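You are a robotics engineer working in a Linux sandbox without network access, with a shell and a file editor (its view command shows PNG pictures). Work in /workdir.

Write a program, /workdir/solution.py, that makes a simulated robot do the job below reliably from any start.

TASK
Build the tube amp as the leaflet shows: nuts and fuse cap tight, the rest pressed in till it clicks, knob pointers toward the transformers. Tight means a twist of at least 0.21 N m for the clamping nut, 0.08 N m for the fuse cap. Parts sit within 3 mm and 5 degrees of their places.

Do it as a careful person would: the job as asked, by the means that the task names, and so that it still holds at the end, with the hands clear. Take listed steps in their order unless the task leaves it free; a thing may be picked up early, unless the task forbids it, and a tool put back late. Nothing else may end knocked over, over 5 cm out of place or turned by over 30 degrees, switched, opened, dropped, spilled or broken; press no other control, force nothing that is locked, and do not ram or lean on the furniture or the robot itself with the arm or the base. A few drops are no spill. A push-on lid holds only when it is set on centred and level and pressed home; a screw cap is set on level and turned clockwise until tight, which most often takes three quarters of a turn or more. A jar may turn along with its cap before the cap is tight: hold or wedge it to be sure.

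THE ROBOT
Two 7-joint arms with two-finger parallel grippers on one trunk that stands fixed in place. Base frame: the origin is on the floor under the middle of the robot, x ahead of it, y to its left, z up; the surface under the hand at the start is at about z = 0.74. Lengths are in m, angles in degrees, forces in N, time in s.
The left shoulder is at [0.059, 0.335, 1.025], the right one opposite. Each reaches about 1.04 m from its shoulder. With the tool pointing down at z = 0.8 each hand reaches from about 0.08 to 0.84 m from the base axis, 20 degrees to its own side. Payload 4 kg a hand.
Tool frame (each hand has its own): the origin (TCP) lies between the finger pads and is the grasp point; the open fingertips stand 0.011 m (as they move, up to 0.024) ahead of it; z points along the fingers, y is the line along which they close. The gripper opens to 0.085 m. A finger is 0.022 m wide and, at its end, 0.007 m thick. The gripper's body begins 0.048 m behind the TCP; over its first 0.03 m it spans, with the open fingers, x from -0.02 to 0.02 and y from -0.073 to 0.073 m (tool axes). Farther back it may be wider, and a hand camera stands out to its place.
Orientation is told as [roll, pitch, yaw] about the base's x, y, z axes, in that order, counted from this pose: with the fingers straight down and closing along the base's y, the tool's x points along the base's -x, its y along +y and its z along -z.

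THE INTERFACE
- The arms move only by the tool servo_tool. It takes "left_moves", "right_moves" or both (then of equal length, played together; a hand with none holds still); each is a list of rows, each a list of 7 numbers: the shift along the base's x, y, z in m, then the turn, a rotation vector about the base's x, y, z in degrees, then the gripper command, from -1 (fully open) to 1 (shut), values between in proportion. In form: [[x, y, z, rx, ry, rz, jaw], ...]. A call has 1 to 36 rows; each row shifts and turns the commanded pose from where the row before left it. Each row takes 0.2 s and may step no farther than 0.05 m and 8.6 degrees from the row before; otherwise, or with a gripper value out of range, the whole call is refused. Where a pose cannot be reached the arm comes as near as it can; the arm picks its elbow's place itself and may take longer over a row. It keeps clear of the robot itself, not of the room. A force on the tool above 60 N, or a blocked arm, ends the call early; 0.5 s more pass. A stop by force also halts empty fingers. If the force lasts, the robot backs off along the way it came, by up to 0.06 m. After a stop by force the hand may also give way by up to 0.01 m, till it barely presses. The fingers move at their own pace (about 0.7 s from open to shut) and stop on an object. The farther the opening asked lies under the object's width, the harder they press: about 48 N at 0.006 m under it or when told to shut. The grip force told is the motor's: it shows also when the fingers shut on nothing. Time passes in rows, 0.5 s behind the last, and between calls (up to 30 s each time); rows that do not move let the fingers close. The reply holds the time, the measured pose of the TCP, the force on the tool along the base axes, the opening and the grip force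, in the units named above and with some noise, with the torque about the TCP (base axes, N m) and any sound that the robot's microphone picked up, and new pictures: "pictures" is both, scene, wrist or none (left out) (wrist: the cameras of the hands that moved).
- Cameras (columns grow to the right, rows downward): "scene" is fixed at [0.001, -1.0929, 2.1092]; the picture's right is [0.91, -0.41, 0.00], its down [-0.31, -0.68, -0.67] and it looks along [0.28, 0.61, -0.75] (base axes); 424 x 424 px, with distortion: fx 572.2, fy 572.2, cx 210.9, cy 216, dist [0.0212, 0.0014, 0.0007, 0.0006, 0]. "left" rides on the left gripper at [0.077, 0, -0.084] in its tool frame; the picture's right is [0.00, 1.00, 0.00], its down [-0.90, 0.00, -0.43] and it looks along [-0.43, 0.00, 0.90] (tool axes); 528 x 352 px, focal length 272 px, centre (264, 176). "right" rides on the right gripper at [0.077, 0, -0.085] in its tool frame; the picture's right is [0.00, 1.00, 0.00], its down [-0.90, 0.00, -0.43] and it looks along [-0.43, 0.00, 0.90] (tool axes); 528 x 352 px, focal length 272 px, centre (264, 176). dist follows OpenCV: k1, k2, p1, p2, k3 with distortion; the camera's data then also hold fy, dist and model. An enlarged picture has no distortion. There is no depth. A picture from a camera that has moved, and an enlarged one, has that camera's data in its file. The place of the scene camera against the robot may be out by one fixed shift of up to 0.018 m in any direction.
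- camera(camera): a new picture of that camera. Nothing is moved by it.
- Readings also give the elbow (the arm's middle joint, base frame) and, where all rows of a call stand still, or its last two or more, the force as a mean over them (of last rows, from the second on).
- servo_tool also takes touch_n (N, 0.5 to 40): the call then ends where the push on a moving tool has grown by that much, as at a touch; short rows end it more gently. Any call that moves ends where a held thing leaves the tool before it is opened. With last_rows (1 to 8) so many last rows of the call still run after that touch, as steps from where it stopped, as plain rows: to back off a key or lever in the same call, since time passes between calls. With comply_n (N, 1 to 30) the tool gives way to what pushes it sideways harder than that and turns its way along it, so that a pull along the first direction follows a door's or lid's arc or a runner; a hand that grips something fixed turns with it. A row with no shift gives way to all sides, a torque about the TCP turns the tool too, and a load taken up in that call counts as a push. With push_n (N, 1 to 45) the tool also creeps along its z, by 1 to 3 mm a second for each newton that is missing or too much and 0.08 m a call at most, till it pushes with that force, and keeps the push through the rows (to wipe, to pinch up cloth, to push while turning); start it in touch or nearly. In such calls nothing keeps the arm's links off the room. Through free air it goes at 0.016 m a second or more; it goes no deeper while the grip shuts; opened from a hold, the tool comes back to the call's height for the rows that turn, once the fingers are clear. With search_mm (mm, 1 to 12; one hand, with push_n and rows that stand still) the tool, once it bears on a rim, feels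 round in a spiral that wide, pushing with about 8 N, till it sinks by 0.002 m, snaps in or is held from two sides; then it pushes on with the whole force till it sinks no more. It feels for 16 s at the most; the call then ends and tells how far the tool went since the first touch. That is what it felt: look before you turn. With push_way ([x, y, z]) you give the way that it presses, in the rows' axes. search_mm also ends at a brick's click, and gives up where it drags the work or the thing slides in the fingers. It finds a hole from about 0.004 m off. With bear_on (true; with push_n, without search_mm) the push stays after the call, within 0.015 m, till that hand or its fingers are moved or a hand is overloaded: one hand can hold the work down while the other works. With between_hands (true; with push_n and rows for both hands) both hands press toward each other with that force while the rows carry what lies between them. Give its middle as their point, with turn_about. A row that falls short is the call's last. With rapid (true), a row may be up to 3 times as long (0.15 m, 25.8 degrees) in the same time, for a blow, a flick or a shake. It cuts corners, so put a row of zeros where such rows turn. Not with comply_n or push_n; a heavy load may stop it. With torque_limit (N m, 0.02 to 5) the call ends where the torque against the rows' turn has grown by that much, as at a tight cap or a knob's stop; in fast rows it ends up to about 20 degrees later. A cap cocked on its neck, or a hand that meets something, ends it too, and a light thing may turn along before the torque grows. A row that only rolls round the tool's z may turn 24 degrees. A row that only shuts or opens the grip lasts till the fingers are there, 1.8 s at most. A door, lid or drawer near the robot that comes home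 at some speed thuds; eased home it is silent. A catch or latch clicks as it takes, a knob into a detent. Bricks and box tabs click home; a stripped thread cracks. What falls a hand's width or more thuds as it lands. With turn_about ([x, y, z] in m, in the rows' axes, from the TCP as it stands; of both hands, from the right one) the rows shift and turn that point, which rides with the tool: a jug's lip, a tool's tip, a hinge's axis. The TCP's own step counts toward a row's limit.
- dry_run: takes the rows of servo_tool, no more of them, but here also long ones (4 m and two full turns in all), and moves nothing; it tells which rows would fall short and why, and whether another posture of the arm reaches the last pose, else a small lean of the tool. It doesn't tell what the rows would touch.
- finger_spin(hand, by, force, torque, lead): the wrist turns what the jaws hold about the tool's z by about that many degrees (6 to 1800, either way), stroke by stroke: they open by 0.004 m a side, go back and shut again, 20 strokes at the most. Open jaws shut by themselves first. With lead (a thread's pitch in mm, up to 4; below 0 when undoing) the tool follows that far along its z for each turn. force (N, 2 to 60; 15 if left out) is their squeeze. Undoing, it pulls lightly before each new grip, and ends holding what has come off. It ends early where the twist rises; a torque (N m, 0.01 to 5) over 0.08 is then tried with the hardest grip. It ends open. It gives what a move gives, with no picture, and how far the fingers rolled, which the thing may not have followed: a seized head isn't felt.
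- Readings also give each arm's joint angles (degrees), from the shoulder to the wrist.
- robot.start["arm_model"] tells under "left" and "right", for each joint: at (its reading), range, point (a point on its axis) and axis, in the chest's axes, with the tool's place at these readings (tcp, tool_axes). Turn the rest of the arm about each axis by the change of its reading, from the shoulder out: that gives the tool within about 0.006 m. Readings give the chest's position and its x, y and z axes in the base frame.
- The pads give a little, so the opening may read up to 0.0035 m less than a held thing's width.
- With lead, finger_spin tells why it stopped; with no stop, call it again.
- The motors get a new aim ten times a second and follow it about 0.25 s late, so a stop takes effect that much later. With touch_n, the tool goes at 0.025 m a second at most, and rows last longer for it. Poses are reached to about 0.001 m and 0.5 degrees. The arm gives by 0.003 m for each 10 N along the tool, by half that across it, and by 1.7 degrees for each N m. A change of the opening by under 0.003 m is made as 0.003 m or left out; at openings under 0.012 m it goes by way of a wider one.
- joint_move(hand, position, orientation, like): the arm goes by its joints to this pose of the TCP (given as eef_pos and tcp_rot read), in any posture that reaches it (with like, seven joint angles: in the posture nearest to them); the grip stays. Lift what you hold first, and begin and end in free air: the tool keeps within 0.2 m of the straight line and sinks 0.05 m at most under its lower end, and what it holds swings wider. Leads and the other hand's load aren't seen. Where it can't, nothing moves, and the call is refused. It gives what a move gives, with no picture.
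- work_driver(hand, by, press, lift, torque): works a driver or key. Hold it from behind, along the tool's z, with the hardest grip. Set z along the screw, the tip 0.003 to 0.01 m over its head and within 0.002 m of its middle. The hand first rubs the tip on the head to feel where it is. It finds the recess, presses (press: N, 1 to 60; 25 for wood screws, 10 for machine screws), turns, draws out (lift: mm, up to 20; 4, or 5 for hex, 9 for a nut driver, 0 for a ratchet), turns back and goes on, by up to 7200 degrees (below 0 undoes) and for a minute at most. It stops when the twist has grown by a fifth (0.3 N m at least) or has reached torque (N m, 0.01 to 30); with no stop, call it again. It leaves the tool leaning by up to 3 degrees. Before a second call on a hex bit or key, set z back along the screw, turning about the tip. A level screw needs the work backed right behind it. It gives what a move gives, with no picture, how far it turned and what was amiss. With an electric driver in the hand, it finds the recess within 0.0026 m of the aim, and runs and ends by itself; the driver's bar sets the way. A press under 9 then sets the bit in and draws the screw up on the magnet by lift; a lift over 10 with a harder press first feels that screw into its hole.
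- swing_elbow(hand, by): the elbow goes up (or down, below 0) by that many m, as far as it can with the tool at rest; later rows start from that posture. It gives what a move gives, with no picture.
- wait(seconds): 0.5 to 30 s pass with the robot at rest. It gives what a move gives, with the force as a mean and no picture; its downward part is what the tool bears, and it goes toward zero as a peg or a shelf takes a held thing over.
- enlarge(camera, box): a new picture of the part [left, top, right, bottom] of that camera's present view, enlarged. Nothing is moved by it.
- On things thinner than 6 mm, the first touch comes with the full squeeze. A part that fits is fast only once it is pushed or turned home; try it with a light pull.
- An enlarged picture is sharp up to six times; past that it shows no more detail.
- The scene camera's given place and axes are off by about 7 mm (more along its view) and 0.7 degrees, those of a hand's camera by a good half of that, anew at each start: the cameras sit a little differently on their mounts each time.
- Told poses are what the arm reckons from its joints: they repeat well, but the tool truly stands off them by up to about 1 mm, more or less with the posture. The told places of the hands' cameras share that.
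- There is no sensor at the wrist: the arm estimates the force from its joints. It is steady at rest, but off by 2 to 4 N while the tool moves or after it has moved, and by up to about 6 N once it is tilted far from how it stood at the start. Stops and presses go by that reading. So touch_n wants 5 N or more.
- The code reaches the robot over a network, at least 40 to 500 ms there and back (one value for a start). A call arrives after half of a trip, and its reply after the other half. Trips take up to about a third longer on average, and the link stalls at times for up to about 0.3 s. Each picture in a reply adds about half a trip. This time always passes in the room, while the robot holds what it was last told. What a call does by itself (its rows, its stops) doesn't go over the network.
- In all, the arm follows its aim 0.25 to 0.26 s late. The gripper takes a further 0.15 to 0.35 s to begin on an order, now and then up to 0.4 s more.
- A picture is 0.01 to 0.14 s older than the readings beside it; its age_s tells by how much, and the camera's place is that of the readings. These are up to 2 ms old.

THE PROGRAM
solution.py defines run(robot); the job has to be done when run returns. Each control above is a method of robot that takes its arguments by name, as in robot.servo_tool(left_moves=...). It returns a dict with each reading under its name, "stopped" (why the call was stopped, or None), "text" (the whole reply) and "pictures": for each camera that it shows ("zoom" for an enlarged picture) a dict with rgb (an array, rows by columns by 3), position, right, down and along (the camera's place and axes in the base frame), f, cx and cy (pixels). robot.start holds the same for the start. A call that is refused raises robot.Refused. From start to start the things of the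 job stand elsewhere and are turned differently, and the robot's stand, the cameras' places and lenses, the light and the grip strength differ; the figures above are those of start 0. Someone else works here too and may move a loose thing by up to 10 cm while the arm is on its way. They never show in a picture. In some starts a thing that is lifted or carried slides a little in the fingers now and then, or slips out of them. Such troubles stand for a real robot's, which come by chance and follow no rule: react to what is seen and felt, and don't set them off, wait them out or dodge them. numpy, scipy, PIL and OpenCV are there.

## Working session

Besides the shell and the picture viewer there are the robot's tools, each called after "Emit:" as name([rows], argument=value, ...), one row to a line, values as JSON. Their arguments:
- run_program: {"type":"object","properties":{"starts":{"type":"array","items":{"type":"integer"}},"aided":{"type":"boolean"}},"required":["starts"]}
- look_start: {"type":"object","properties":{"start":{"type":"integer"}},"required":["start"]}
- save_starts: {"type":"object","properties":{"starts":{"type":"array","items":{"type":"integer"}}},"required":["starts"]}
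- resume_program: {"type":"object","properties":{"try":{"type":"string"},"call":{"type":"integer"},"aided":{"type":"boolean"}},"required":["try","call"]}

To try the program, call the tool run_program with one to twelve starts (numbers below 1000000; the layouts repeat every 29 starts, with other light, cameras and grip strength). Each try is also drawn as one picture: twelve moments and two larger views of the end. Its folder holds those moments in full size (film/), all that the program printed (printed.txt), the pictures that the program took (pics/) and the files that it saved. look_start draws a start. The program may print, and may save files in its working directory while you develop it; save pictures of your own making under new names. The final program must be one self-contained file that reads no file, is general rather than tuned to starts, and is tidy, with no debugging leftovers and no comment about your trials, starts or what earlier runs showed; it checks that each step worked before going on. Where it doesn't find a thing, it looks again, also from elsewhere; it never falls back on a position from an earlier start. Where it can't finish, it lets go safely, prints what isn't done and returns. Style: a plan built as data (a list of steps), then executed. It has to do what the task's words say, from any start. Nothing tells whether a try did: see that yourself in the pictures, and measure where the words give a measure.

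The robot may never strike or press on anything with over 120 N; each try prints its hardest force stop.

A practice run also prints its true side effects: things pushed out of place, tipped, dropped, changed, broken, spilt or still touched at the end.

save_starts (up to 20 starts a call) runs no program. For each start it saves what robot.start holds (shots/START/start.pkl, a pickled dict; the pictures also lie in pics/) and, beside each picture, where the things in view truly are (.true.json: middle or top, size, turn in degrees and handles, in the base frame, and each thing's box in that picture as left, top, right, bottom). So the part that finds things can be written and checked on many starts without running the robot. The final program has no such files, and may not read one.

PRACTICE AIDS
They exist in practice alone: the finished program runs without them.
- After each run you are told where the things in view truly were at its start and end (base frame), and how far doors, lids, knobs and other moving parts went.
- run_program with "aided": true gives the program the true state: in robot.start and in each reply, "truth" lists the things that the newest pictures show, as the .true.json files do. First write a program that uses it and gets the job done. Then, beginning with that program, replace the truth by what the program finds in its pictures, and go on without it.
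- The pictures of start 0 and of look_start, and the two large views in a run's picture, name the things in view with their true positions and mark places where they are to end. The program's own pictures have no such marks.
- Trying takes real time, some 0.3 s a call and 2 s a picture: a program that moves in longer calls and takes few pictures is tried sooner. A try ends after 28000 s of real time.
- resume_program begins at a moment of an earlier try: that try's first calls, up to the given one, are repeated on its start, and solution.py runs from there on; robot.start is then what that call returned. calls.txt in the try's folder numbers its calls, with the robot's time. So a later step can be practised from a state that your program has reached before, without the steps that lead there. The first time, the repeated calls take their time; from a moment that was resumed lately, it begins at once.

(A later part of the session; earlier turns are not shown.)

```bash
cd /workdir; cat src/30_edges.py src/40_parts.py
```

```text
# ---------------------------------------------------------------- fitting outlines to pictures

class Picture:
    """A picture from a hand camera, with the state of that hand."""

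    def __init__(self, data, side, tool, opening, mount, target=None):
        self.rgb, self.side, self.tool, self.opening = data["rgb"], side, tool, opening
        self.target = target
        self.f, self.centre = data["f"], np.array([data["cx"], data["cy"]]) - 0.5
        u, _, v = np.linalg.svd(np.column_stack([data["right"], data["down"], data["along"]]))
        self.told = Pose(data["position"], u @ v)
        self.eye = self.told @ mount
        self.cover = Group([(hand_shadow(opening), tool)])

    def pixels(self, points):
        local = self.eye.inner(points)
        return local[..., :2] / np.maximum(local[..., 2:], 1e-4) * self.f + self.centre

    def shows(self, points, border=3):
        at = self.pixels(points)
        inside = ((at > border) & (at < PICTURE - 1 - border)).all(1)
        return inside & ~self.cover.hides(points, self.eye.p)

    def mask(self):
        cells = np.moveaxis(np.mgrid[:PICTURE[0] // 8 + 2, :PICTURE[1] // 8 + 2], 0, -1) * 8 - 4
        rays = np.dstack([(cells - self.centre) / self.f, np.ones(cells.shape[:2])])
        return self.shows(self.eye.outer(0.3 * rays.reshape(-1, 3))).reshape(cells.shape[:2])

    def unmasked(self, points):
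        """As shows(), but coarser, and quick for any number of points."""
        at = np.clip(self.pixels(points) / 8 + 1, 0, np.array(self.mask.shape) - 1).astype(int)
        return self.mask[at[..., 0], at[..., 1]]

    def colours(self, points, blur):
        """The colours where a grid of points appears, blurred by so many pixels."""
        image = self.rgb.astype(np.float32)
        if blur > 0.5:
            image = cv2.GaussianBlur(image, (0, 0), blur)
        at = self.pixels(points).astype(np.float32).reshape(len(points), -1, 2)
        colours = cv2.remap(image, at, None, cv2.INTER_LINEAR, borderMode=cv2.BORDER_REPLICATE)
        return colours.reshape(points.shape)


class Trace:
    """The edges that a picture shows on both sides of an expected outline."""
    SAMPLES = 21

    def __init__(self, picture, points, tangents, reach):
        across = np.cross(unit(points - picture.eye.p), tangents)
        usable = (np.linalg.norm(across, axis=1) > 0.3) & picture.shows(points)
        self.points, self.across = points[usable], unit(across[usable])
        self.offsets = self.strengths = np.zeros((0, self.SAMPLES - 4))
        self.pixel = 0.0
        if not usable.any():
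            return
        self.pixel = np.median(picture.eye.inner(self.points)[:, 2]) / picture.f
        step = max(reach / (self.SAMPLES // 2 - 2), 0.5 * self.pixel)
        offsets = (np.arange(self.SAMPLES) - self.SAMPLES // 2) * step
        along = np.array([-1, 0, 1]) * max(0.6 * MM, self.pixel)
        grid = (self.points[:, None, None] + self.across[:, None, None] * offsets[:, None, None]
                + tangents[usable][:, None, None] * along[:, None])
        colours = picture.colours(grid, max(0.6 * step, 0.12 * MM) / self.pixel).mean(2)
        rise = np.linalg.norm(colours[:, 2:] - colours[:, :-2], axis=2)
        before, here, after = rise[:, :-2], rise[:, 1:-1], rise[:, 2:]
        peak = (here > before) & (here >= after)
        fraction = (after - before) / np.maximum(2 * (2 * here - before - after), 1e-6)
        self.offsets = offsets[2:-2] + step * fraction * peak
        contrast = here / (colours[:, 2:-2].mean(2) + 40) * max(1, 0.8 * self.pixel / step)
        self.strengths = peak * contrast ** 2 / (contrast ** 2 + 0.1 * contrast + 0.008)

    def rows(self, frame):
        """How far each point moves across the outline as the frame is nudged."""
        moment = np.cross(self.points - frame.p, self.across)
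        return np.hstack([self.across @ frame.R, moment @ frame.R])

    def support(self, within=0.4 * MM):
        """For each point, how clear an edge lies on it."""
        width = max(within, 0.7 * self.pixel)
        return (self.strengths * np.exp(-0.5 * (self.offsets / width) ** 2)).max(1)


def trace_solid(picture, solid, pose, reach, around=None):
    """Traces the visible outline of a solid; around holds whatever else may hide it."""
    eye = pose.inner(picture.eye.p)
    points, tangents = solid.outline(eye, np.clip(solid.reach / 14, 1.0 * MM, 3 * MM))
    seen = ~solid.hides(points, eye)
    points, tangents = pose.outer(points[seen]), tangents[seen] @ pose.R.T
    if around is not None:
        seen = ~around.hides(points, picture.eye.p)
        points, tangents = points[seen], tangents[seen]
    return Trace(picture, points, tangents, reach)


def best_guess(rows, offsets, strengths, spreads, reach):
    """A random search for the change that lays the outline on the most edges."""
    grid = np.linspace(-1.25, 1.25, 41) * reach
    width = reach / 8
    table = (strengths[..., None] * np.exp(-0.5 * ((offsets[..., None] - grid) / width) ** 2)).max(1)
    random = np.random.default_rng(0)
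    effect = np.abs(rows).max(0) + 1e-9
    mean, shape = np.zeros(len(spreads)), np.diag(np.minimum(spreads, 0.5 * reach / effect))
    for _ in range(5):
        guesses = mean + random.standard_normal((240, len(shape))) @ shape
        cells = np.clip(np.rint((guesses @ rows.T - grid[0]) / (grid[1] - grid[0])), 0, 40)
        scores = table[np.arange(len(rows)), cells.astype(int)].sum(1)
        scores -= 0.004 * len(rows) * ((guesses / spreads) ** 2).sum(1)
        best = guesses[np.argsort(-scores)[:16]]
        mean = best[:6].mean(0)
        shape = (best - mean) / 3.5
    return mean


def settle(rows, offsets, strengths, spreads, drift, widths, change):
    """Least squares that draws each point to the edges near it.

    drift is how far the unknowns already stand from their expected values, spreads how far they may.
    Returns their change and its covariance.
    """
    for width in widths:
        misses = offsets - (rows @ change)[:, None]
        pulls = strengths * np.exp(-0.5 * (misses / width) ** 2)
        total = pulls.sum(1) + 1e-9
        targets = (pulls * offsets).sum(1) / total
        weights = total / (total + 0.25) / (2 * width) ** 2
        normal = (rows.T * weights) @ rows + np.diag(spreads ** -2.0)
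        change = np.linalg.solve(normal, rows.T @ (weights * targets) - drift / spreads ** 2)
    return change, np.linalg.inv(normal)


@dataclass
class Fit:
    pose: Pose
    support: float
    points: int
    doubt: np.ndarray


def fit_solid(solid, pose, pictures, spreads, reach=4 * MM, around=None, wobble=0.25 * MM):
    """Refines a solid's pose in several pictures.

    spreads tells how far it may be off along (mm) and about (degrees) its own axes;
    wobble is the error in each picture's own place.
    """
    spreads = np.array(spreads, float) * np.repeat([MM, np.radians(1)], 3)
    spreads = np.concatenate([spreads, np.full(2 * len(pictures), wobble)])
    drift = np.zeros(len(spreads))
    for stage, span in enumerate(np.maximum([reach, reach / 2, reach / 4, 0], 1.2 * MM)):
        traces = [trace_solid(picture, solid, pose, span, around) for picture in pictures]
        own = np.repeat(np.eye(len(pictures)), [len(t.points) for t in traces], axis=0)
        if len(own) < 12:
            return Fit(pose, 0.0, len(own), spreads[:6])
        sideways = np.vstack([t.across @ p.eye.R[:, :2] for t, p in zip(traces, pictures)])
        sideways = (own[:, :, None] * sideways[:, None]).reshape(len(own), -1)
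        rows = np.hstack([np.vstack([t.rows(pose) for t in traces]), sideways])
        offsets = np.vstack([t.offsets for t in traces]) - (sideways @ drift[6:])[:, None]
        strengths = np.vstack([t.strengths for t in traces])
        change = np.zeros(len(spreads))
        if stage == 0:
            change[:6] = best_guess(rows[:, :6], offsets, strengths, spreads[:6], span)
        finest = max(0.25 * MM, 0.5 * min(t.pixel for t in traces if t.pixel))
        widths = np.geomspace(max(span / 4, 1.5 * finest), max(span / 10, finest), 6)
        change, covariance = settle(rows, offsets, strengths, spreads, drift, widths, change)
        pose, drift = pose.nudged(change), drift + change
    misses = (offsets - (rows @ change)[:, None]) / (1.5 * finest)
    support = (strengths * np.exp(-0.5 * misses ** 2)).max(1).mean()
    return Fit(pose, float(support), len(rows), np.sqrt(np.diag(covariance)[:6]))
# ---------------------------------------------------------------- the parts and the bench

def solids(*shapes):
    return Group((shape, Pose()) for shape in shapes)


def cylinder(radius, low, high, make=Lathe):
    return make((0, low), (radius, low), (radius, high), (0, high))


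def place(x, y, z=0.0):
    """A pose at a point given in mm."""
    return Pose(np.array([x, y, z]) * MM)


@dataclass(eq=False)
class Kind:
    """A kind of part. Its frame lies in its middle, with z up when it is mounted."""
    name: str
    widths: tuple           # across the faces that the fingers take, in mm: along y, then along x
    waist: tuple            # from where to where along z those faces run, in mm
    body: object
    look: object = None     # what a camera sees of it, where that is not its body
    symmetry: int = 0       # how many turns about z look alike; 0 for a round part

    def __post_init__(self):
        self.look = self.look or self.body
        points = self.body.outline(X, 6 * MM)[0]
        self.skin = np.column_stack([points, np.zeros(len(points))])
        self.bottom, self.top = points[:, 2].min(), points[:, 2].max()


TRANSFORMER = Kind("ring transformer", (53.6,), (-8.8, 8.8), Lathe(
    (8.7, 0), (8.7, -10.3), (10.8, -13.2), (22.8, -13.2), (26.8, -8.8), (26.8, -5), (26.8, 5),
    (26.8, 8.8), (22.8, 13.2), (10.8, 13.2), (8.7, 10.3), (8.7, 0)))
FUSE = Kind("fuse", (6,), (-16, 16), Lathe((0, -16), (3, -16), (3, -10.2), (3, 10.2), (3, 16), (0, 16)))
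NUT = Kind("clamping nut", (29.4,), (-7.9, 6.9), Lathe(
    (3.1, 0), (3.1, -7.9), (13.4, -7.9), (13.4, -3.8), (14.7, -2.6), (14.7, 6.9), (13.9, 7.9),
    (3.1, 7.9), (3.1, 0)))
CAP = Kind("fuse cap", (24.6,), (-12.9, 11), Lathe(
    (0, 6), (6.9, 6), (6.9, -12.9), (12.3, -12.9), (12.3, 11), (10.8, 13), (0, 13)))
CAPACITOR = Kind("can capacitor", (27.8,), (-23, 23), Lathe(
    (0, -24), (12.9, -24), (13.9, -23.2), (13.9, -10.4), (13.9, 23.1), (12.9, 23.9), (11.4, 23.9),
    (0, 23.9)))
JEWEL = Kind("lamp jewel", (15.8,), (-8, 2.4), Lathe(
    (0, 0.5), (4.3, 0.5), (4.3, -8), (7.9, -8), (7.9, 2.4), (6.6, 5.5), (4.3, 7.5), (0, 8.2)))
LINK = Kind("bridging link", (29.4, 11.2), (-3, 14.7), Group(
    [(Box((-5.6, -14.7, -3), (5.6, 14.7, 14.7)), Pose())]
    + [(cylinder(1.9, -14.7, -3), place(0, y)) for y in (-9.5, 9.5)]), symmetry=2)
KNOB_BODY = Lathe((0, 2), (3.1, 2), (3.1, -9.9), (13.6, -9.9), (13.6, 7.7), (11.7, 10), (0, 10))
POINTER = Box((0.2, -1.15, 9.5), (11.7, 1.15, 10.1))
KNOB = Kind("pointer knob", (27.2,), (-9.9, 7.7), KNOB_BODY, solids(KNOB_BODY, POINTER), symmetry=1)
SMALL_TUBE = Kind(
    "small tube", (20.6,), (-20, 18),
    Lathe((0, -27), (6, -27), (6, -20), (10.3, -20), (10.3, 18), (5.3, 25.2), (0, 27)),
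    solids(Glass((5, -19.4), (10.1, -19.4), (10.1, 18), (8, 22.2), (5.4, 25), (0, 27.2)),
           Lathe((0, -8.3), (7.5, -8.2), (6.2, -7.8), (6.2, 10.2), (7.5, 10.6), (0, 10.7)),
           Lathe((0, 18), (10, 18), (5.3, 25.1), (0, 25.2)), cylinder(5.7, -26.3, -19.9, Glass)))
SHIELD = Kind("tube shield", (27.6,), (-29, 29), Lathe(
    (5, 28.4), (12.6, 28.4), (12.6, -29.3), (13.8, -29.3), (13.8, 29.3), (5, 29.3), (5, 28.4)))
POWER_TUBE = Kind(
    "power tube", (29,), (-31, 31),
    Lathe((0, -41.5), (9.3, -41.5), (9.3, -31.5), (14.9, -31.5), (14.9, -14.7), (14.5, -14),
          (14.5, 31.3), (10.7, 38.6), (4.2, 41.4), (0, 41.6)),
    solids(Glass((14.4, -14.5), (14.4, 31.3), (10.7, 38.6), (4.2, 41.4), (0, 41.7)),
           cylinder(14.8, -31.4, -14.6), cylinder(8.7, -40.8, -31.6, Glass),
           Lathe((0, -5), (11, -4.9), (8.7, -4.5), (8.7, 24.4), (11, 24.8), (0, 24.9)),
           Lathe((0, 31.3), (14.2, 31.3), (10.7, 38.5), (0, 38.6))))
RECTIFIER = Kind(
    "rectifier tube", (38.2,), (2, 19),
    Lathe((0, -48), (9.3, -48), (9.3, -38), (14.9, -38), (14.9, -21.3), (14.1, -20.5), (19.1, 10.5),
          (15.8, 26.8), (9.8, 45), (4.4, 47.8), (0, 48)),
    solids(Glass((14, -21), (19.1, 10.5), (15.8, 26.8), (9.8, 45), (4.4, 47.8), (0, 48.1)),
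           cylinder(14.8, -38.1, -21.3), cylinder(8.7, -47.4, -38.2, Glass),
           Lathe((0, -2.5), (11.9, -2.4), (9.4, -2), (9.4, 22), (11.9, 22.4), (0, 22.5)),
           Lathe((0, 37), (10, 37), (6.7, 45.3), (0, 45.4))))
KINDS = [TRANSFORMER, FUSE, NUT, CAP, CAPACITOR, JEWEL, LINK, KNOB, SMALL_TUBE, SHIELD, POWER_TUBE,
         RECTIFIER]


def socket(radius, height, bore, disc):
    return Lathe((0, -0.6), (radius, -0.1), (radius, height), (bore, height), (bore, -0.3),
                 (disc, -0.3), (0, -0.3))


def pair(x, y):
    return [place(x, y), place(x, -y)]


# The chassis frame lies in the middle of its top plate: x toward the transformers, y to the left.
STUDS, CAN_RINGS, OCTALS = pair(50, 105), pair(56, 45), pair(-4, 66)
NOVALS, SHAFTS = pair(-56, 47), pair(-54, 112)
HOLDER, MIDDLE_OCTAL, LAMP_POST, LINK_JACK = place(60, 0), place(-2, 0), place(-60, 0), place(-6, -116)
CHASSIS = Group(
    [(shape, pose) for shape, poses in [
        (Lathe((0, 0), (8.2, 0), (8.2, 11.7), (2.9, 16.3), (2.9, 36.6), (0, 36.6)), STUDS),
        (socket(17.2, 9.8, 15.4, 10.3), CAN_RINGS),
        (socket(16.3, 10.4, 11.1, 7.1), OCTALS + [MIDDLE_OCTAL]),
        (socket(10.9, 6.9, 6.6, 4.7), NOVALS),
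        (Lathe((0, 0), (6.8, 0), (6.8, 16.9), (3.4, 16.9), (3.4, 1), (0, 1)), [HOLDER]),
        (cylinder(2.9, 0, 11.6), SHAFTS),
        (cylinder(4.2, 0, 7.2), [LAMP_POST]),
        (Box((-7.3, -16.8, 0), (7.3, 16.8, 11.6)), [LINK_JACK]),
        (cylinder(2.3, 11.5, 11.7), [LINK_JACK @ hole for hole in pair(0, 9.5)]),
        (Box((-82, -136.9, -2), (82, 136.9, 0)), [Pose()]),
        (Box((-89.4, -144.2, -45), (89.4, 144.2, -2)), [Pose()])] for pose in poses])
MAT_LEVEL, TABLE_LEVEL = -48 * MM, -60 * MM
FLOORS = solids(Box((-190, -360, -60), (130, 360, -48)), Box((-240, -900, -100), (600, 900, -60)))
FITTINGS = solids(                                          # racks and cleats on the mat
    Box((0, 174.6, -48), (30, 349.2, -36.3)), Box((69, 174.6, -48), (111, 349.2, -36.3)),
    Box((3, -250, -48), (27, -200, -36.3)),
    Box((-103, -45, -48), (103, 45, -40)), Box((-30, -158, -48), (30, 158, -40)))
SURROUNDINGS = solids(                                      # the walls, a cloth, other work
    Box((-900, 575, -100), (600, 700, 1200)), Box((440, -900, -100), (600, 700, 1200)),
    Box((30, -510, -60), (200, -380, -15)), Box((-240, -900, -60), (440, -560, 100)))

# The leaflet's frame lies in the middle of its lower edge, with z up the sheet and x into it.
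LEAFLET_LEAN = turn(Y, 30)
LEAFLET = Box((0, -210, 5), (1, 210, 302))
LEAFLET_LINES = solids(LEAFLET, *(Box((0, y, z), (0.1, y + 100.5, z + 87))
                                  for y in (-201, -100.5, 0, 100.5) for z in (12, 99, 186)))
LEAFLET_STAND = Box((0, -213, 0), (120, 213, 305))


# ---------------------------------------------------------------- the plan

@dataclass
class Step:
    """One part to mount."""
    kind: Kind
    socket: Pose
    height: float           # of the mounted part's underside above the plate, in mm
    depth: float            # how far above its seat the part first meets the socket, in mm
    torque: float = 0.0     # for a part that is screwed on, in N m; the others are pressed in

    @property
    def seat(self):
        return self.socket.shifted(Z * (self.height * MM - self.kind.bottom))


PLAN = [
    Step(FUSE, HOLDER, 1, 16),
    *(Step(TRANSFORMER, stud, 0, 36.6) for stud in STUDS),
    Step(CAP, HOLDER, 9.5, 24, torque=0.08),
    *(Step(NUT, stud, 26.5, 10, torque=0.21) for stud in STUDS),
    *(Step(CAPACITOR, ring, 0, 10) for ring in CAN_RINGS),
    Step(JEWEL, LAMP_POST, 0, 7.2),
    Step(LINK, LINK_JACK, 0, 11.7),
    *(Step(KNOB, shaft, 2.5, 9) for shaft in SHAFTS),
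    *(Step(SMALL_TUBE, noval, 0, 7) for noval in NOVALS),
    *(Step(SHIELD, noval, 0, 54) for noval in NOVALS),
    *(Step(POWER_TUBE, octal, 0.4, 10) for octal in OCTALS),
    Step(RECTIFIER, MIDDLE_OCTAL, 0.4, 10),
]
```

```bash
cd /workdir; cat src/50_arm.py src/55_spotter.py src/60_finding.py
```

```text
# ---------------------------------------------------------------- the arms

JOINT_LIMITS = np.array([175, 126, 175, 145, 175, 117, 175])
UPPER_ARM, FOREARM, WRIST_TO_TCP, LINK_RADIUS = 0.4208, 0.3143, 0.3095, 0.07
SWIVELS = np.arange(-90, 91, 10)        # the elbow's way round, from straight up to the outside
HALF_TURN = np.diag([-1.0, -1.0, 1.0])


def euler_zyz(matrices):
    """Both sets of z-y-z angles for each rotation."""
    found = []
    for sign in (1, -1):
        m = matrices * sign
        found.append([np.arctan2(m[..., 1, 2], m[..., 0, 2]),
                      np.arccos(np.clip(matrices[..., 2, 2], -1, 1)) * sign,
                      np.arctan2(m[..., 2, 1], -m[..., 2, 0])])
    return np.degrees(np.moveaxis(found, 1, -1))


class Linkage:
    """An arm's kinematics, good to about a centimetre: enough to choose postures by."""

    def __init__(self, shoulder, sign):
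        self.shoulder, self.sign = shoulder, sign
        self.signs = np.array([-sign, 1, sign, 1, sign, 1, sign])

    def links(self, postures):
        """The elbow, the wrist and the tool's axes at each posture."""
        angles = np.radians(postures * self.signs)
        upper = Rotation.from_euler("ZYZ", angles[:, :3]).as_matrix()
        fore = upper @ Rotation.from_rotvec(np.outer(angles[:, 3], Y)).as_matrix()
        tool = fore @ Rotation.from_euler("ZYZ", angles[:, 4:]).as_matrix() @ HALF_TURN
        elbow = self.shoulder + UPPER_ARM * upper[:, :, 2]
        return elbow, elbow + FOREARM * fore[:, :, 2], tool

    def tools(self, postures):
        _, wrists, tools = self.links(postures)
        return [Pose(wrist + WRIST_TO_TCP * tool[:, 2], tool) for wrist, tool in zip(wrists, tools)]

    def balls(self, postures):
        """The room that the upper arm and the forearm take up at each posture."""
        elbow, wrist, _ = self.links(postures)
        points = [self.shoulder + (elbow - self.shoulder) * k for k in (0.5, 0.75, 1)]
        points += [elbow + (wrist - elbow) * k for k in (0.25, 0.5, 0.75, 1)]
        return np.dstack([np.stack(points, 1), np.full((len(elbow), len(points)), LINK_RADIUS)])

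    def postures(self, tool):
        """Joint angles for a tool pose, for all swivels and branches; None if it is out of reach."""
        span = tool.p - WRIST_TO_TCP * tool.z - self.shoulder
        length = np.linalg.norm(span)
        if not 0.25 < length < UPPER_ARM + FOREARM - 0.006:
            return None
        up, outward, ahead = axes(span, Z).T
        along = (UPPER_ARM ** 2 - FOREARM ** 2 + length ** 2) / (2 * length)
        swivel = np.radians(SWIVELS)[:, None]
        aside = np.cos(swivel) * up - np.sin(swivel) * outward * self.sign
        upper = (along * ahead + np.sqrt(UPPER_ARM ** 2 - along ** 2) * aside) / UPPER_ARM
        fore = (span - UPPER_ARM * upper) / FOREARM
        hinge = unit(np.cross(upper, fore))
        upper_axes, fore_axes = (np.stack([np.cross(hinge, z), hinge, z], 2) for z in (upper, fore))
        bend = np.full((len(SWIVELS), 1), angle(upper[0], fore[0]))
        wrists = euler_zyz(fore_axes.transpose(0, 2, 1) @ tool.R @ HALF_TURN)
        return np.vstack([np.hstack([shoulder, bend, wrist]) for shoulder in euler_zyz(upper_axes)
                          for wrist in wrists]) * self.signs

    @staticmethod
    def strain(postures):
        """A cost for each posture from postures(): near a limit, stretched, or with the elbow down."""
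        margin = (JOINT_LIMITS - abs(postures)).min(1)
        cost = np.maximum(25 - margin, 0) ** 2 / 150 + np.maximum(30 - postures[:, 3], 0) / 10
        cost += np.tile((SWIVELS - 10) / 60, 4) ** 2 + np.maximum(15 - abs(postures[:, 5]), 0) / 20
        return np.where(margin > 4, cost, np.inf)


class Trouble(Exception):
    """Something did not go as it should."""


class Arm:
    """One arm, with its gripper and its camera."""

    def __init__(self, robot, side):
        self.robot, self.side = robot, side
        self.sign = 1 if side == "left" else -1
        chest = np.array(robot.start["chest position"])
        self.linkage = Linkage(chest + [0.06, 0.33 * self.sign, 0], self.sign)
        self.mount = Pose()         # where the camera truly sits against its told place
        self.chassis = None         # where this arm sees the chassis
        self.jaw = -1.0
        self.load = None            # the part in the fingers, with its pose in the tool frame
        self.read(robot.start)
        self.aim = self.tool

    def read(self, reply):
        turned = Rotation.from_euler("xyz", reply[self.side + "_tcp_rot"], degrees=True)
        self.tool = Pose(reply[self.side + "_eef_pos"], turned.as_matrix() @ DOWN)
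        self.joints = np.array(reply[self.side + "_joint angles"])
        self.opening = reply[self.side + "_width"]
        self.force = np.array(reply[self.side + "_force"])
        self.stopped, self.text = reply["stopped"], reply["text"]
        if self.stopped:
            self.aim = self.tool

    def balls(self):
        """The room that the hand and its load take up, in the tool frame."""
        spheres = hand_balls(round(self.opening, 3))
        if self.load is None:
            return spheres
        return np.vstack([spheres, carried(self.load.kind.skin, self.load.pose)])

    def rows(self, rows, **options):
        """Runs rows of shifts and turns; tells whether all of them were done."""
        rows = [[*map(float, row), self.jaw] for row in rows]
        for first in range(0, len(rows), 36):
            moves = {self.side + "_moves": rows[first:first + 36]}
            self.read(self.robot.servo_tool(**moves, **options))
            if self.stopped:
                return False
        return True

    def slide(self, goal, step=0.02, rest=0, **options):
        """Moves the tool straight to goal and lets it rest for so many rows."""
        change = np.concatenate([goal.p - self.aim.p, turn_vector(goal.R @ self.aim.R.T)])
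        count = int(max(np.linalg.norm(change[:3]) / step, np.linalg.norm(change[3:]) / 7)) + 1
        self.aim = goal
        return self.rows([change / count] * count + [np.zeros(6)] * rest, **options)

    def swing(self, goal, posture):
        """Moves by the joints."""
        angles = Rotation.from_matrix(goal.R @ DOWN).as_euler("xyz", degrees=True)
        try:
            reply = self.robot.joint_move(hand=self.side, position=goal.p.tolist(),
                                          orientation=angles.tolist(), like=posture.tolist())
        except self.robot.Refused as reason:
            raise Trouble(f"the {self.side} arm cannot go there: {reason}") from None
        self.aim = goal
        self.read(reply)
        if self.stopped:
            raise Trouble(f"the {self.side} arm was stopped: {self.stopped}")

    def grip(self, opening):
        self.jaw = float(np.clip(1 - 2 * opening / FULL_OPENING, -1, 1))
        self.rows([np.zeros(6)])

    def rest(self):
        self.read(self.robot.wait(seconds=0.5))

    def sees(self, target, radius=0.0):
        """Whether a level disc round target is in the camera's view, clear of the fingers."""
        points = self.tool.inner(target + radius * np.array([X, Y, -X, -Y]))
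        local = (CAMERA @ self.mount).inner(points)
        inside = (FOCAL * abs(local[:, :2]) < PICTURE / 2 * local[:, 2:]).all()
        return inside and not hand_shadow(self.opening).hides(points, CAMERA.p).any()

    def photo(self, target=None, span=None):
        """A picture; with a target, enlarged so that its height takes in span there."""
        if target is None:
            data = self.robot.camera(camera=self.side)["pictures"][self.side]
        else:
            local = (self.tool @ CAMERA @ self.mount).inner(target)
            half = np.clip(FOCAL * span / 2 / local[2] / PICTURE[1], 1 / 12, 0.5) * PICTURE
            centre = np.clip(PICTURE / 2 + FOCAL * local[:2] / local[2], half, PICTURE - half)
            box = np.rint([*(centre - half), *(centre + half)]).astype(int).tolist()
            data = self.robot.enlarge(camera=self.side, box=box)["pictures"]["zoom"]
        return Picture(data, self.side, self.tool, self.opening, self.mount, target)
# ---------------------------------------------------------------- spotting parts in a picture

LAYERS = [(5, 2, 1, 6), (3, 2, 1, 12), (3, 1, 1, 12), (3, 2, 1, 24), (3, 1, 1, 24), (3, 1, 2, 24),
          (3, 1, 3, 24), (3, 1, 1, 24), (1, 1, 1, 32)]      # kernel, stride, dilation, fields
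LABELS = KINDS + [MIDDLE_OCTAL]
TILE_PIXEL, TILE_CELL = 0.75 * MM, 8


@dataclass(eq=False)
class Sighting:
    """Something seen along a ray, with a guess at its axis."""
    label: object
    score: float
    picture: Picture
    ray: np.ndarray
    line: np.ndarray        # the axis as an outer product, which has no sign
    way: np.ndarray         # the evidence for its sign

    def miss(self, point):
        return np.linalg.norm(np.cross(point - self.picture.eye.p, self.ray))


class Spotter:
    """A small convolutional net whose kernels work in all four quarter turns.

    For each cell of a picture it tells which part has its middle there, and how its axis points.
    """

    def __init__(self):
        stream = io.BytesIO(zlib.decompress(base64.b85decode("".join(WEIGHTS.split()))))

        def take(*shape):
            scale = np.frombuffer(stream.read(4), np.float32)
            return np.frombuffer(stream.read(int(np.prod(shape))), np.int8).reshape(shape) * scale

        self.kernels, turns, before = [], 1, 3
        for size, _, _, fields in LAYERS:
            kernel = take(size, size, turns, before, fields)
            turned = np.stack([np.rot90(np.roll(kernel, k, 2), k) for k in range(4)], 4)
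            self.kernels.append((turned.reshape(-1, 4 * fields), np.tile(take(fields), 4)))
            turns, before = 4, fields
        self.head = take(4 * before, len(LABELS) + 11), take(len(LABELS) + 11)

    def maps(self, tile):
        level = np.log(tile.astype(np.float32) + 24)
        grey = level.mean(2)
        x = 2 * (grey - cv2.blur(grey, (81, 81)))[..., None] + 4 * (level - grey[..., None])
        for (size, stride, dilation, _), (kernel, bias) in zip(LAYERS, self.kernels):
            pad = dilation * (size // 2)
            padded = np.pad(x, ((pad, pad), (pad, pad), (0, 0)))
            windows = np.lib.stride_tricks.sliding_window_view(padded, (2 * pad + 1,) * 2, (0, 1))
            windows = windows[::stride, ::stride, :, ::dilation, ::dilation].transpose(0, 1, 3, 4, 2)
            y = (windows.reshape(-1, len(kernel)) @ kernel + bias).reshape(*windows.shape[:2], -1)
            x = np.maximum(y + x if y.shape == x.shape else y, 0)
        return x @ self.head[0] + self.head[1]

    def sightings(self, picture):
        """What the picture shows at about the distance of its target."""
        eye, target = picture.eye, picture.target
        view = axes(target - eye.p, eye.R[:, 0])
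        focal = np.linalg.norm(target - eye.p) / TILE_PIXEL
        lens = np.array([[picture.f, 0, picture.centre[0]], [0, picture.f, picture.centre[1]], Z])
        onto = lens @ eye.R.T @ view @ np.diag([1, 1, focal])
        corners = np.linalg.solve(onto, [[0, PICTURE[0]] * 2, [0, 0, PICTURE[1], PICTURE[1]], [1] * 4])
        corners = np.clip(corners[:2] / corners[2], -200, 200)
        first, size = corners.min(1), np.ptp(corners, axis=1).astype(int)
        onto = onto @ np.array([[0.5, 0, first[0] - 0.25], [0, 0.5, first[1] - 0.25], Z])
        tile = cv2.warpPerspective(picture.rgb, onto, (2 * size).tolist(), borderValue=(90, 90, 90),
                                   flags=cv2.WARP_INVERSE_MAP | cv2.INTER_LINEAR)
        maps = self.maps(cv2.resize(tile, size.tolist(), interpolation=cv2.INTER_AREA))
        heat = 0.5 + 0.5 * np.tanh(maps[..., :len(LABELS)] / 2)
        peaks = (heat > 0.2) & (heat == ndimage.maximum_filter(heat, (5, 5, 1)))
        found = []
        for row, column, k in np.argwhere(peaks):
            offset, way, line = np.split(maps[row, column, len(LABELS):], [2, 5])
            ray = unit(view @ [*(first + TILE_CELL * (offset + [column, row])), focal])
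            if picture.shows(eye.p[None] + ray, 6)[0]:
                own = axes(ray, view[:, 0])
                line = own @ line[[[0, 1, 2], [1, 3, 4], [2, 4, 5]],] @ own.T
                found.append(Sighting(LABELS[k], heat[row, column, k], picture, ray, line, own @ way))
        return found


def meeting_point(sightings, level):
    """Where the rays come closest; a single ray ends at the given height."""
    normal, known = np.outer(Z, Z) * 1e-3, Z * level * 1e-3
    for sighting in sightings:
        across = np.eye(3) - np.outer(sighting.ray, sighting.ray)
        normal, known = normal + across, known + across @ sighting.picture.eye.p
    return np.linalg.solve(normal, known)


def common_axis(sightings):
    axis = np.linalg.eigh(sum(s.line * s.score for s in sightings))[1][:, -1]
    return axis if sum(s.way * s.score for s in sightings) @ axis > 0 else -axis


def gather(sightings, level):
    """Splits sightings of one kind into those of the same thing; yields them with its place."""
    while sightings:
        options = []
        for two in itertools.combinations_with_replacement(sightings, 2):
            point = meeting_point(two, level)
            same = [s for s in sightings if s.miss(point) < 6 * MM]
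            if same and -0.035 < point[2] - level < 0.13:
                worth = sum(s.score * (1 - (s.miss(point) / 0.009) ** 2) for s in same)
                options.append((worth - 3 * abs(point[2] - level), same))
        same = max(options, key=lambda option: option[0])[1]
        yield same, meeting_point(same, level)
        sightings = [s for s in sightings if s not in same]
# ---------------------------------------------------------------- finding things

@dataclass(eq=False)
class Part:
    kind: Kind
    pose: Pose
    trust: float = 0.0      # how likely it is to be there
    support: float = 0.0    # how well its outline lies on edges in the views
    sureness: float = 0.0   # the evidence that it is not the other way round
    views: list = field(default_factory=lambda: [None])


def level(pose):
    return Pose(pose.p, axes(Z, pose.R[:, 0]))


def fit_chassis(guess, pictures, spreads, reach):
    fit = fit_solid(CHASSIS, guess, pictures[:1], spreads, reach)
    return fit_solid(CHASSIS, fit.pose, pictures, [3, 3, 3, 1, 1, 1], 2 * MM, wobble=0.01 * MM)


def solve_mount(views):
    """From the told camera and the chassis as fitted in each view: the true mount and the chassis."""
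    start = level(views[0][1])

    def misfit(x):
        chassis, mount = start.nudged(x[:6]), Pose().nudged(x[6:])
        seen = [told @ mount @ told.inverse() @ fitted for told, fitted in views]
        errors = [[*(pose.p - chassis.p) / MM, *turn_vector(pose.R @ chassis.R.T)] for pose in seen]
        scaled = np.array(errors) / [0.3, 0.3, 0.3, 0.12, 0.12, 0.06]
        return np.concatenate([scaled.ravel(), x[3:5] / 0.001, x[6:9] / 0.004, x[9:] / 0.006])

    x = least_squares(misfit, np.zeros(12), x_scale=1e-3, loss="soft_l1", f_scale=2).x
    return Pose().nudged(x[6:]), level(start.nudged(x[:6]))


def fit_leaflet(chassis, pictures):
    """Finds the leaflet behind the chassis by its white margins and dark drawings."""
    paper = [(y, z) for y in (-204, -100, 0, 100, 204) for z in range(20, 190, 15)]
    paper += [(y, 11) for y in range(-200, 201, 20)]
    other = [(y + dy, z) for y in (-150, -50, 50, 150) for dy in (-20, 0, 20) for z in (55, 142)]
    other += [(y, z) for y in (-220, 220) for z in range(10, 100, 15)]
    other += [(y, -6) for y in range(-200, 201, 20)]
    marks = np.array([(0, y, z) for y, z in paper + other]) * MM @ LEAFLET_LEAN.T
    signs = np.repeat([1.0, -1.0], [len(paper), len(other)])
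    feet = np.mgrid[0.13:0.23:0.006, -0.17:0.17:0.006, TABLE_LEVEL:0:1].reshape(3, -1).T
    guesses = []
    for yaw in range(-16, 17, 2):
        points = chassis.outer(feet[:, None] + marks @ turn(Z, yaw).T)
        scores = np.zeros(len(feet))
        for picture in pictures:
            white, seen = np.log(picture.colours(points, 2)[..., 2] + 30), picture.unmasked(points)
            white -= ((white * seen).sum(1) / (seen.sum(1) + 1e-6))[:, None]
            scores += np.clip(white, -0.4, 0.4) * seen @ signs
        guesses.append((scores.max(), chassis @ Pose(feet[scores.argmax()], turn(Z, yaw))))
    guesses = [pose for _, pose in sorted(guesses, key=lambda guess: -guess[0])[:3]]
    guesses += [guesses[0] @ place(0, column) for column in (-100.5, 100.5)]
    sheet, around = Group([(LEAFLET_LINES, Pose(R=LEAFLET_LEAN))]), Group([(CHASSIS, chassis)])
    fits = [fit_solid(sheet, guess, pictures, [5, 5, 0.5, 0.05, 0.05, 1.5], 8 * MM, around)
            for guess in guesses]
    return max(fits, key=lambda fit: fit.support)


def turn_to_pointer(pose, pictures):
    """Turns a knob's frame so that its x axis runs along the white pointer."""
    spins = np.arange(0, 360, 4)
    stroke = np.outer(np.linspace(3, 10, 8) * MM, X) + Z * KNOB.top
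    points = pose.outer(np.array([stroke @ turn(Z, spin).T for spin in spins]))
    white = np.zeros(len(spins))
    for picture in pictures:
        if angle(picture.eye.p - pose.p, pose.z) < 75:
            shade = np.log(picture.colours(points, 0).mean((1, 2)) + 10)
            white += (shade - np.median(shade)) * picture.unmasked(points).all(1)
    return pose @ Pose(R=turn(Z, spins[white.argmax()]))


def fit_part(kind, guess, pictures, around, rough=True):
    """Fits a part to pictures, from a rough guess or from a pose that was fitted before."""
    spin = 5 if kind.symmetry else 0.01
    if rough:
        spins = range(0, 180, 30) if kind is LINK else [0]
        shape = KNOB.body if kind is KNOB else kind.look
        fits = [fit_solid(shape, guess @ Pose(R=turn(Z, start)), pictures,
                          [3, 3, 3, 9, 9, 12 if kind is LINK else 0.01], 5 * MM, around)
                for start in spins]
        guess = max(fits, key=lambda fit: fit.support).pose
    if kind is KNOB:
        guess = turn_to_pointer(guess, pictures)
    fit = fit_solid(kind.look, guess, pictures, [1, 1, 1, 3, 3, spin], 2 * MM, around)
    if angle(fit.pose.z, Z) < 3:
        upright = fit_solid(kind.look, level(fit.pose), pictures, [1, 1, 1, 0.01, 0.01, spin],
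                            1.2 * MM, around)
        if upright.support > fit.support - 0.03:
            return upright
    return fit
```

```bash
cd /workdir; cat src/70_bench.py src/75_lookout.py
```

```text
# ---------------------------------------------------------------- the bench, and ways through it

PARKED = np.array([0.0, -15, 0, 60, 0, 60, 0])      # the posture of the arm that is not at work
ROBOT_STAND = solids(Box((-200, -450, -600), (130, 450, -270)), Box((-120, -70, -300), (50, 70, 800)),
                     *(Box((5, y - 55, -300), (115, y + 55, 60)) for y in (-330, 330)))


class Bench:
    """What is known of the room, with the two arms in it. One arm works at a time."""

    def __init__(self, robot):
        self.arms = [Arm(robot, "left"), Arm(robot, "right")]
        self.chest = Pose(robot.start["chest position"])
        self.active = None
        self.frame = Pose([0.45, -0.1, 0.8])        # a wary guess, till the chassis is found
        self.leaflet = None
        self.loose, self.mounted = [], []

    def other(self, arm):
        return self.arms[self.arms[0] is arm]

    def surroundings(self):
        if self.leaflet is None:
            stands = [self.frame @ place(150, y, -60) for y in (-140, 140)]
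        else:
            stands = [self.leaflet]
        return Group([(FLOORS, self.frame), (SURROUNDINGS, self.frame), (ROBOT_STAND, self.chest)]
                     + [(LEAFLET_STAND, stand @ Pose(R=LEAFLET_LEAN)) for stand in stands])

    def fixtures(self):
        """The chassis with what is mounted on it, and the racks."""
        return Group([(CHASSIS, self.frame), (FITTINGS, self.frame)]
                     + [(part.kind.body, part.pose) for part in self.mounted])

    def obstacles(self, without=None):
        """All that a hand can meet."""
        return Group([(self.surroundings(), Pose()), (self.fixtures(), Pose())]
                     + [(part.kind.body, part.pose) for part in self.loose if part is not without])

    def room(self, arm, other_posture=PARKED):
        """All that an arm's links can meet."""
        linkage, posture = self.other(arm).linkage, other_posture[None]
        hand = carried(BODY_BALLS[BODY_BALLS[:, 3] > 0.02], linkage.tools(posture)[0])
        spheres = np.vstack([linkage.balls(posture)[0], hand])
        return Group([(self.surroundings(), Pose())] + [(Ball(r), Pose(p)) for *p, r in spheres])

    @staticmethod
    def postures(arm, tools, room):
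        """Postures at the first tool pose from which the others are in easy reach, with costs."""
        families = [arm.linkage.postures(tool) for tool in tools]
        if any(family is None for family in families):
            return np.zeros((0, 7)), np.zeros(0)
        families = np.array(families)
        spheres = arm.linkage.balls(families[:, :len(SWIVELS)].reshape(-1, 7))
        spheres = spheres.reshape(len(tools), len(SWIVELS), -1, 4)
        hands = np.array([tool.outer(-0.1 * Z) for tool in tools])[:, None, None]
        to_hand = np.linalg.norm(spheres[:, :, :2, :3] - hands, axis=3).min(2) - 0.15
        gaps = np.tile(np.minimum(clearance(room, spheres, 0.05), to_hand).min(0), 4)
        change = abs(families - families[0]).max((0, 2))
        costs = np.max([Linkage.strain(family) for family in families], 0)
        costs += np.where(gaps > 0.015, (0.05 - gaps) * 50, np.inf)
        costs += np.where(change < 50, np.maximum(change - 25, 0) / 15, np.inf)
        return families[0][costs < np.inf], costs[costs < np.inf]

    @staticmethod
    def nearest(options, start):
        """The best of those postures for an arm that comes from start, with its cost."""
        postures, costs = options
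        if len(costs) == 0:
            return None, np.inf
        change = abs(postures - start)
        costs = costs + change.max(1) / 150 + change[:, :6].sum(1) / 400
        return postures[costs.argmin()], costs.min()

    def route(self, arm, start, goal, obstacles, room, error=np.zeros(3), detours=3):
        """Postures that lead from start to goal in the clear; None if none are found.

        error is how far the tool truly is from where the linkage puts it at start.
        """
        shares = np.linspace(0, 1, int(abs(goal - start).max() / 2.5) + 3)[:, None]
        path = start + (goal - start) * shares
        tools = [tool.shifted(error * (1 - s)) for tool, s in zip(arm.linkage.tools(path), shares)]
        hand = arm.balls()
        gaps = np.minimum(clearance(obstacles, np.array([carried(hand, tool) for tool in tools])),
                          clearance(room, arm.linkage.balls(path)))
        places = np.array([tool.p for tool in tools])
        ends = [gaps[k] + 0.2 * np.linalg.norm(places - places[k], axis=1) for k in (0, -1)]
        lack = np.minimum(np.minimum(*ends), 0.025) - 2 * MM - gaps
        if lack.max() <= 0:
            bow = np.linalg.norm(places - places[0] - (places[-1] - places[0]) * shares, axis=1)
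            if bow.max() < 0.14 and places[:, 2].min() > places[[0, -1], 2].min() - 0.03:
                return [goal]
            vias, detours = [path[len(path) // 2]], detours + 1
        elif detours:
            k = lack.argmax()
            away = np.clip(self.frame.p + [-0.08, 0, 0] - places[k], -0.1, 0.1) * [1, 1, 0]
            vias = [self.nearest(self.postures(arm, [tools[k].shifted(shift)], room), path[k])[0]
                    for shift in (0.08 * Z, away + 0.15 * Z)]
        else:
            return None
        for via in vias:
            if via is None or clearance(obstacles, carried(hand, arm.linkage.tools(via[None])[0])) < 0.01:
                continue
            first = self.route(arm, start, via, obstacles, room, error, detours - 1)
            second = first and self.route(arm, via, goal, obstacles, room, detours=detours - 1)
            if second:
                return first + second
        return None

    def follow(self, arm, goal, posture):
        """Takes an arm to a posture along a clear route."""
        room = self.room(arm, self.other(arm).joints)
        obstacles = Group([(self.obstacles(), Pose())]
                          + [member for member in room.members if isinstance(member[0], Ball)])
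        error = arm.tool.p - arm.linkage.tools(arm.joints[None])[0].p
        route = self.route(arm, arm.joints, posture, obstacles, room, error)
        if route is None:
            high = np.append(PARKED[:6], (arm.joints[6] + posture[6]) / 2)
            legs = [self.route(arm, arm.joints, high, obstacles, room, error),
                    self.route(arm, high, posture, obstacles, room)]
            if not all(legs):
                raise Trouble(f"no clear way for the {arm.side} arm")
            route = legs[0] + legs[1]
        for via in route[:-1]:
            arm.swing(arm.linkage.tools(via[None])[0], via)
        arm.swing(goal, posture)

    def park(self, arm):
        if abs(arm.joints - PARKED)[[1, 3, 5]].max() > 12:
            posture = np.append(PARKED[:6], np.clip(arm.joints[6], -150, 150))
            self.follow(arm, arm.linkage.tools(posture[None])[0], posture)

    def travel(self, arm, tools, posture=None):
        """Takes an arm to the first tool pose, in a posture that serves for the others too."""
        self.park(self.other(arm))
        self.active = arm
        if posture is None:
            posture, _ = self.nearest(self.postures(arm, tools, self.room(arm)), arm.joints)
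        if posture is None:
            raise Trouble(f"out of the {arm.side} arm's reach")
        self.follow(arm, tools[0], posture)
# ---------------------------------------------------------------- looking

SIGHT = unit(CAMERA.R @ [0, -0.15, 1])      # a line of sight that is well clear of the fingers
PART_LEVEL = -0.036                         # where the middle of a loose part mostly lies


def viewpoint(target, distance, yaw, pitch):
    """The tool pose at which the camera looks at target."""
    attitude = turn(Z, yaw) @ turn(Y, pitch) @ DOWN
    return Pose(target - attitude @ (CAMERA.p + SIGHT * distance), attitude)


def likeness(eye, target, pictures):
    """How many of the pictures saw target from about the same direction as eye."""
    return sum(np.exp(-(angle(eye - target, p.eye.p - target) / 18) ** 2) for p in pictures)


class Lookout:
    """Keeps the bench's knowledge up to date with the hand cameras."""

    def __init__(self, bench):
        self.bench, self.spotter = bench, Spotter()

    def stand_by(self, target, distances, before, arms=None, shape=None):
        """Takes an arm to where its camera sees target, from another side than before."""
        bench, options = self.bench, []
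        obstacles, fixtures = bench.obstacles(), bench.fixtures()
        marks = target[None] + 0.005 * Z if shape is None else shape
        for arm in arms or bench.arms:
            room = bench.room(arm)
            across = max(0, (bench.frame.p[1] - target[1]) * arm.sign - 0.03)
            start = arm.joints if arm is bench.active else PARKED
            for distance, yaw, pitch in itertools.product(distances, range(0, 360, 30), (0, -18, 25)):
                tool = viewpoint(target, distance, yaw, pitch)
                eye = tool.outer(CAMERA.p)
                cost = 4 * likeness(eye, target, before) + 6 * fixtures.hides(marks, eye).mean()
                cost += 15 * (distance - distances[0]) + 15 * across + (arm is not bench.active)
                options.append((cost, arm, tool, room, start))
        ranked = []
        for cost, arm, tool, room, start in sorted(options, key=lambda option: option[0]):
            if len(ranked) > 3 and cost > min(ranked, key=lambda option: option[0])[0]:
                break
            if clearance(obstacles, carried(arm.balls(), tool)) > 0.02:
                posture, effort = bench.nearest(bench.postures(arm, [tool], room), start)
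                if posture is not None:
                    ranked.append((cost + effort, arm, tool, posture))
        if not ranked:
            raise Trouble("no place to look from")
        _, arm, tool, posture = min(ranked, key=lambda option: option[0])
        bench.travel(arm, [tool], posture)
        arm.rest()
        return arm

    def spot_chassis(self, arm):
        """Looks for the chassis from where the arm stands; its pose, or None."""
        for x, y in itertools.product((0.46, 0.6), (0, -0.13, 0.13)):
            target = np.array([x, y, self.bench.frame.p[2]])
            if not arm.sees(target):
                continue
            for sighting in self.spotter.sightings(arm.photo(target, 0.2)):
                if sighting.label is not MIDDLE_OCTAL:
                    continue
                middle = meeting_point([sighting], target[2] + 5 * MM) - 5 * MM * Z
                pictures = [arm.photo(), arm.photo(middle, 0.2)]
                guess = Pose(middle, axes(Z, common_axis([sighting]))) @ MIDDLE_OCTAL.inverse()
                fits = [fit_chassis(guess @ Pose(R=turn(Z, yaw)), pictures, [5, 5, 5, 0.5, 0.5, 4], 0.012)
                        for yaw in (-12, -6, 0, 6, 12)]
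                best = max(fits, key=lambda fit: fit.support)
                if best.support > 0.35:
                    return level(best.pose)
        return None

    def find_chassis(self):
        bench, before = self.bench, []
        frame = self.spot_chassis(bench.arms[0]) or self.spot_chassis(bench.arms[1])
        while frame is None and len(before) < 5:
            arm = self.stand_by(np.array([0.52, 0, 0.8]), [0.36], before, bench.arms[1:])
            before.append(arm.photo())
            frame = self.spot_chassis(arm)
        if frame is None:
            raise Trouble("the chassis is not to be seen")
        bench.frame = frame

    def calibrate(self, arm):
        """Finds how the arm's camera sits, from views of the chassis in several attitudes."""
        bench, views = self.bench, []
        for yaw, pitch in ((10, -20), (90, 30), (180, 35), (190, -10), (265, 25), (50, 0), (140, 0)):
            if len(views) == 5:
                break
            try:
                bench.travel(arm, [viewpoint(bench.frame.p, 0.27, yaw * arm.sign, pitch)])
            except Trouble:
                continue
            arm.rest()
            pictures = [arm.photo(), arm.photo(bench.frame.p, 0.19)]
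            fit = fit_chassis(bench.frame, pictures, [5, 5, 5, 0.5, 0.5, 1], 0.01)
            if fit.support > 0.4:
                views.append((pictures[0].told, fit.pose))
        if len(views) < 3:
            raise Trouble(f"the {arm.side} camera cannot be calibrated")
        arm.mount, arm.chassis = solve_mount(views)
        bench.frame = arm.chassis.toward(bench.other(arm).chassis or arm.chassis, 0.5)

    def find_leaflet(self):
        bench, pictures = self.bench, []
        for y in (-0.13, 0.13, -0.2, 0.2):
            target = bench.frame.outer([0.19, y, -0.02])
            pictures.append(self.stand_by(target, [0.36, 0.42], pictures).photo())
            fit = fit_leaflet(bench.frame, pictures) if len(pictures) % 2 == 0 else None
            if fit and fit.support > 0.35:
                bench.leaflet = fit.pose
                return

    def survey(self, targets, before=()):
        """Looks at each target from two sides and takes in what lies there."""
        bench, taken = self.bench, [[] for _ in targets]
        fixtures = bench.fixtures()
        for first, target in enumerate(targets):
            for _ in range(2):
                if len(taken[first]) >= 2:
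                    break
                earlier = taken[first] + [p for p in before if np.allclose(p.target, target)]
                try:
                    arm = self.stand_by(target, [0.3, 0.36], earlier)
                except Trouble:
                    break
                eye = arm.tool.outer(CAMERA.p)
                for spot, pictures in zip(targets, taken):
                    fresh = len(pictures) < 2 and likeness(eye, spot, pictures) < 0.5
                    open_view = angle(eye - spot, Z) < 38 and not fixtures.hides(spot[None], eye)[0]
                    if spot is target or fresh and open_view and arm.sees(spot, 0.075):
                        pictures.append(arm.photo(spot, 0.21))
        pictures = sum(taken, [])
        self.study(pictures)
        return pictures

    def survey_bench(self, before=()):
        bench = self.bench
        side = bench.active.sign
        spots = [(x, y * side, PART_LEVEL)
                 for k, y in enumerate((0.42, 0.28, 0.14, 0, -0.14, -0.28, -0.42))
                 for x in (-0.17, -0.05, 0.07, 0.18)[::(-1) ** k] if abs(x) > 0.1 or abs(y) > 0.2]
        return self.survey(list(bench.frame.outer(spots)), before)

    def study(self, pictures):
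        """Brings the list of loose parts into line with these pictures."""
        bench = self.bench
        sightings = [s for picture in pictures for s in self.spotter.sightings(picture)
                     if all(s.miss(part.pose.p) > 0.01 for part in bench.mounted)]
        found = []
        for kind in KINDS:
            own = [s for s in sightings if s.label is kind]
            for same, point in gather(own, bench.frame.p[2] + PART_LEVEL):
                part = Part(kind, Pose(point, axes(common_axis(same))), sum(s.score for s in same))
                found.append((part, same))
        fixtures, fresh = bench.fixtures(), []
        for part, same in sorted(found, key=lambda entry: -entry[0].trust):
            rivals = [new for new, _ in fresh] + (bench.loose if len(same) == 1 else [])
            if part.trust > 0.45 and not any(overlap(part, rival, same) for rival in rivals):
                fresh.append((part, same))
        kept = [old for old in bench.loose if not any(overlap(old, new) for new, _ in fresh)
                and sum(self.in_view(old, picture, fixtures) for picture in pictures) < 2]
        bench.loose = kept + [part for part, _ in fresh]
        for part, same in fresh:
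            views = [s.picture for s in sorted(same, key=lambda s: -s.score)[:3]]
            fit = fit_part(part.kind, part.pose, views, self.around(part))
            part.pose, part.support, part.views = fit.pose, fit.support, views
            part.sureness = sum(s.way * s.score for s in same) @ fit.pose.z
            part.trust = min(part.trust, 1.5) * fit.support

    @staticmethod
    def in_view(part, picture, fixtures):
        point = part.pose.p[None] + 0.005 * Z
        return picture.shows(point, 40)[0] and not fixtures.hides(point, picture.eye.p)[0]

    def around(self, part):
        """What may hide a part from a camera."""
        near = [other for other in self.bench.loose
                if other is not part and np.linalg.norm(other.pose.p - part.pose.p) < 0.1]
        return Group([(self.bench.fixtures(), Pose())] + [(o.kind.body, o.pose) for o in near])

    def inspect(self, part):
        """Takes a close look at a part; gives it as it lies now, or None if it is gone."""
        bench, pictures, arms = self.bench, [], None
        while len(pictures) < 4:
            target = part.pose.p
            shape = carried(part.kind.skin, part.pose)[:, :3]
            arm = self.stand_by(target, [0.23, 0.29], pictures, arms, shape[shape[:, 2] > target[2]])
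            pictures.append(arm.photo(target, 0.13))
            arms = [arm]
            if len(pictures) < 2:
                continue
            self.study(pictures)
            near = [new for new in bench.loose if new.kind is part.kind and new.views[0] in pictures]
            if not near:
                if len(pictures) > 2:
                    break
                continue
            part = min(near, key=lambda new: np.linalg.norm(new.pose.p - target))
            sure = part.kind is TRANSFORMER or part.kind is FUSE or part.sureness > 3
            if len(part.views) > 1 and part.support > 0.3 and (sure or len(pictures) == 4):
                return part
        bench.loose = [other for other in bench.loose if other is not part]
        return None

    def confirm(self, part, picture):
        """Checks by one more picture that a part still lies there, and refines its pose."""
        around = self.around(part)
        own = [view for view in part.views if view.side == picture.side] or part.views
        fit = fit_part(part.kind, part.pose, own + [picture], around, rough=False)
        alone = fit_solid(part.kind.look, fit.pose, [picture], [0.4, 0.4, 0.4, 0.3, 0.3, 0.01],
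                          1.2 * MM, around)
        if alone.support < 0.55 * part.support or np.linalg.norm(alone.pose.p - part.pose.p) > 3 * MM:
            raise Trouble(f"the {part.kind.name} is no longer where it was")
        part.pose = fit.pose

    def check_load(self, arm):
        """Sees how the part sits in the fingers."""
        load = arm.load
        picture = arm.photo(arm.tool.outer(load.pose.p), 2 * load.kind.body.reach + 0.03)
        centre = Pose(load.pose.p)
        solid = Group([(load.kind.look, centre.inverse() @ load.pose)])
        tight = fit_solid(solid, arm.tool @ centre, [picture], [.3, .2, .3, .2, .5, .2], 1.2 * MM)
        fit = fit_solid(solid, arm.tool @ centre, [picture], [2, .3, 2, .3, 4, .3], 4 * MM)
        change = (arm.tool @ centre).inverse() @ fit.pose
        print("  load", round(tight.support, 2), round(fit.support, 2), (change.p / MM).round(1), turn_vector(change.R).round(1), (fit.doubt[[0, 2]] / MM).round(2), np.degrees(fit.doubt[4]).round(2))

    def check_chassis(self, arm, step):
        """The chassis as this arm sees it near a socket, in its present posture."""
        picture = arm.photo(arm.chassis.outer(step.socket.p), 0.11)
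        around = Group([(part.kind.body, part.pose) for part in self.bench.mounted]
                       + [(arm.load.kind.body, arm.tool @ arm.load.pose)])
        fit = fit_solid(CHASSIS, arm.chassis, [picture], [1, 1, 0.1, 0.01, 0.01, 0.02], 2 * MM,
                        around, wobble=0.01 * MM)
        print("  chassis", round(fit.support, 2), (arm.chassis.inner(fit.pose.p) / MM).round(2))
        return fit.pose if fit.support > 0.25 else arm.chassis


def overlap(part, other, sightings=()):
    """Whether two findings must be of the same thing."""
    apart = np.linalg.norm(part.pose.p - other.pose.p)
    if len(sightings) == 1:
        apart = sightings[0].miss(other.pose.p)
    return apart < (0.018 if part.kind is other.kind else 0.01)
```

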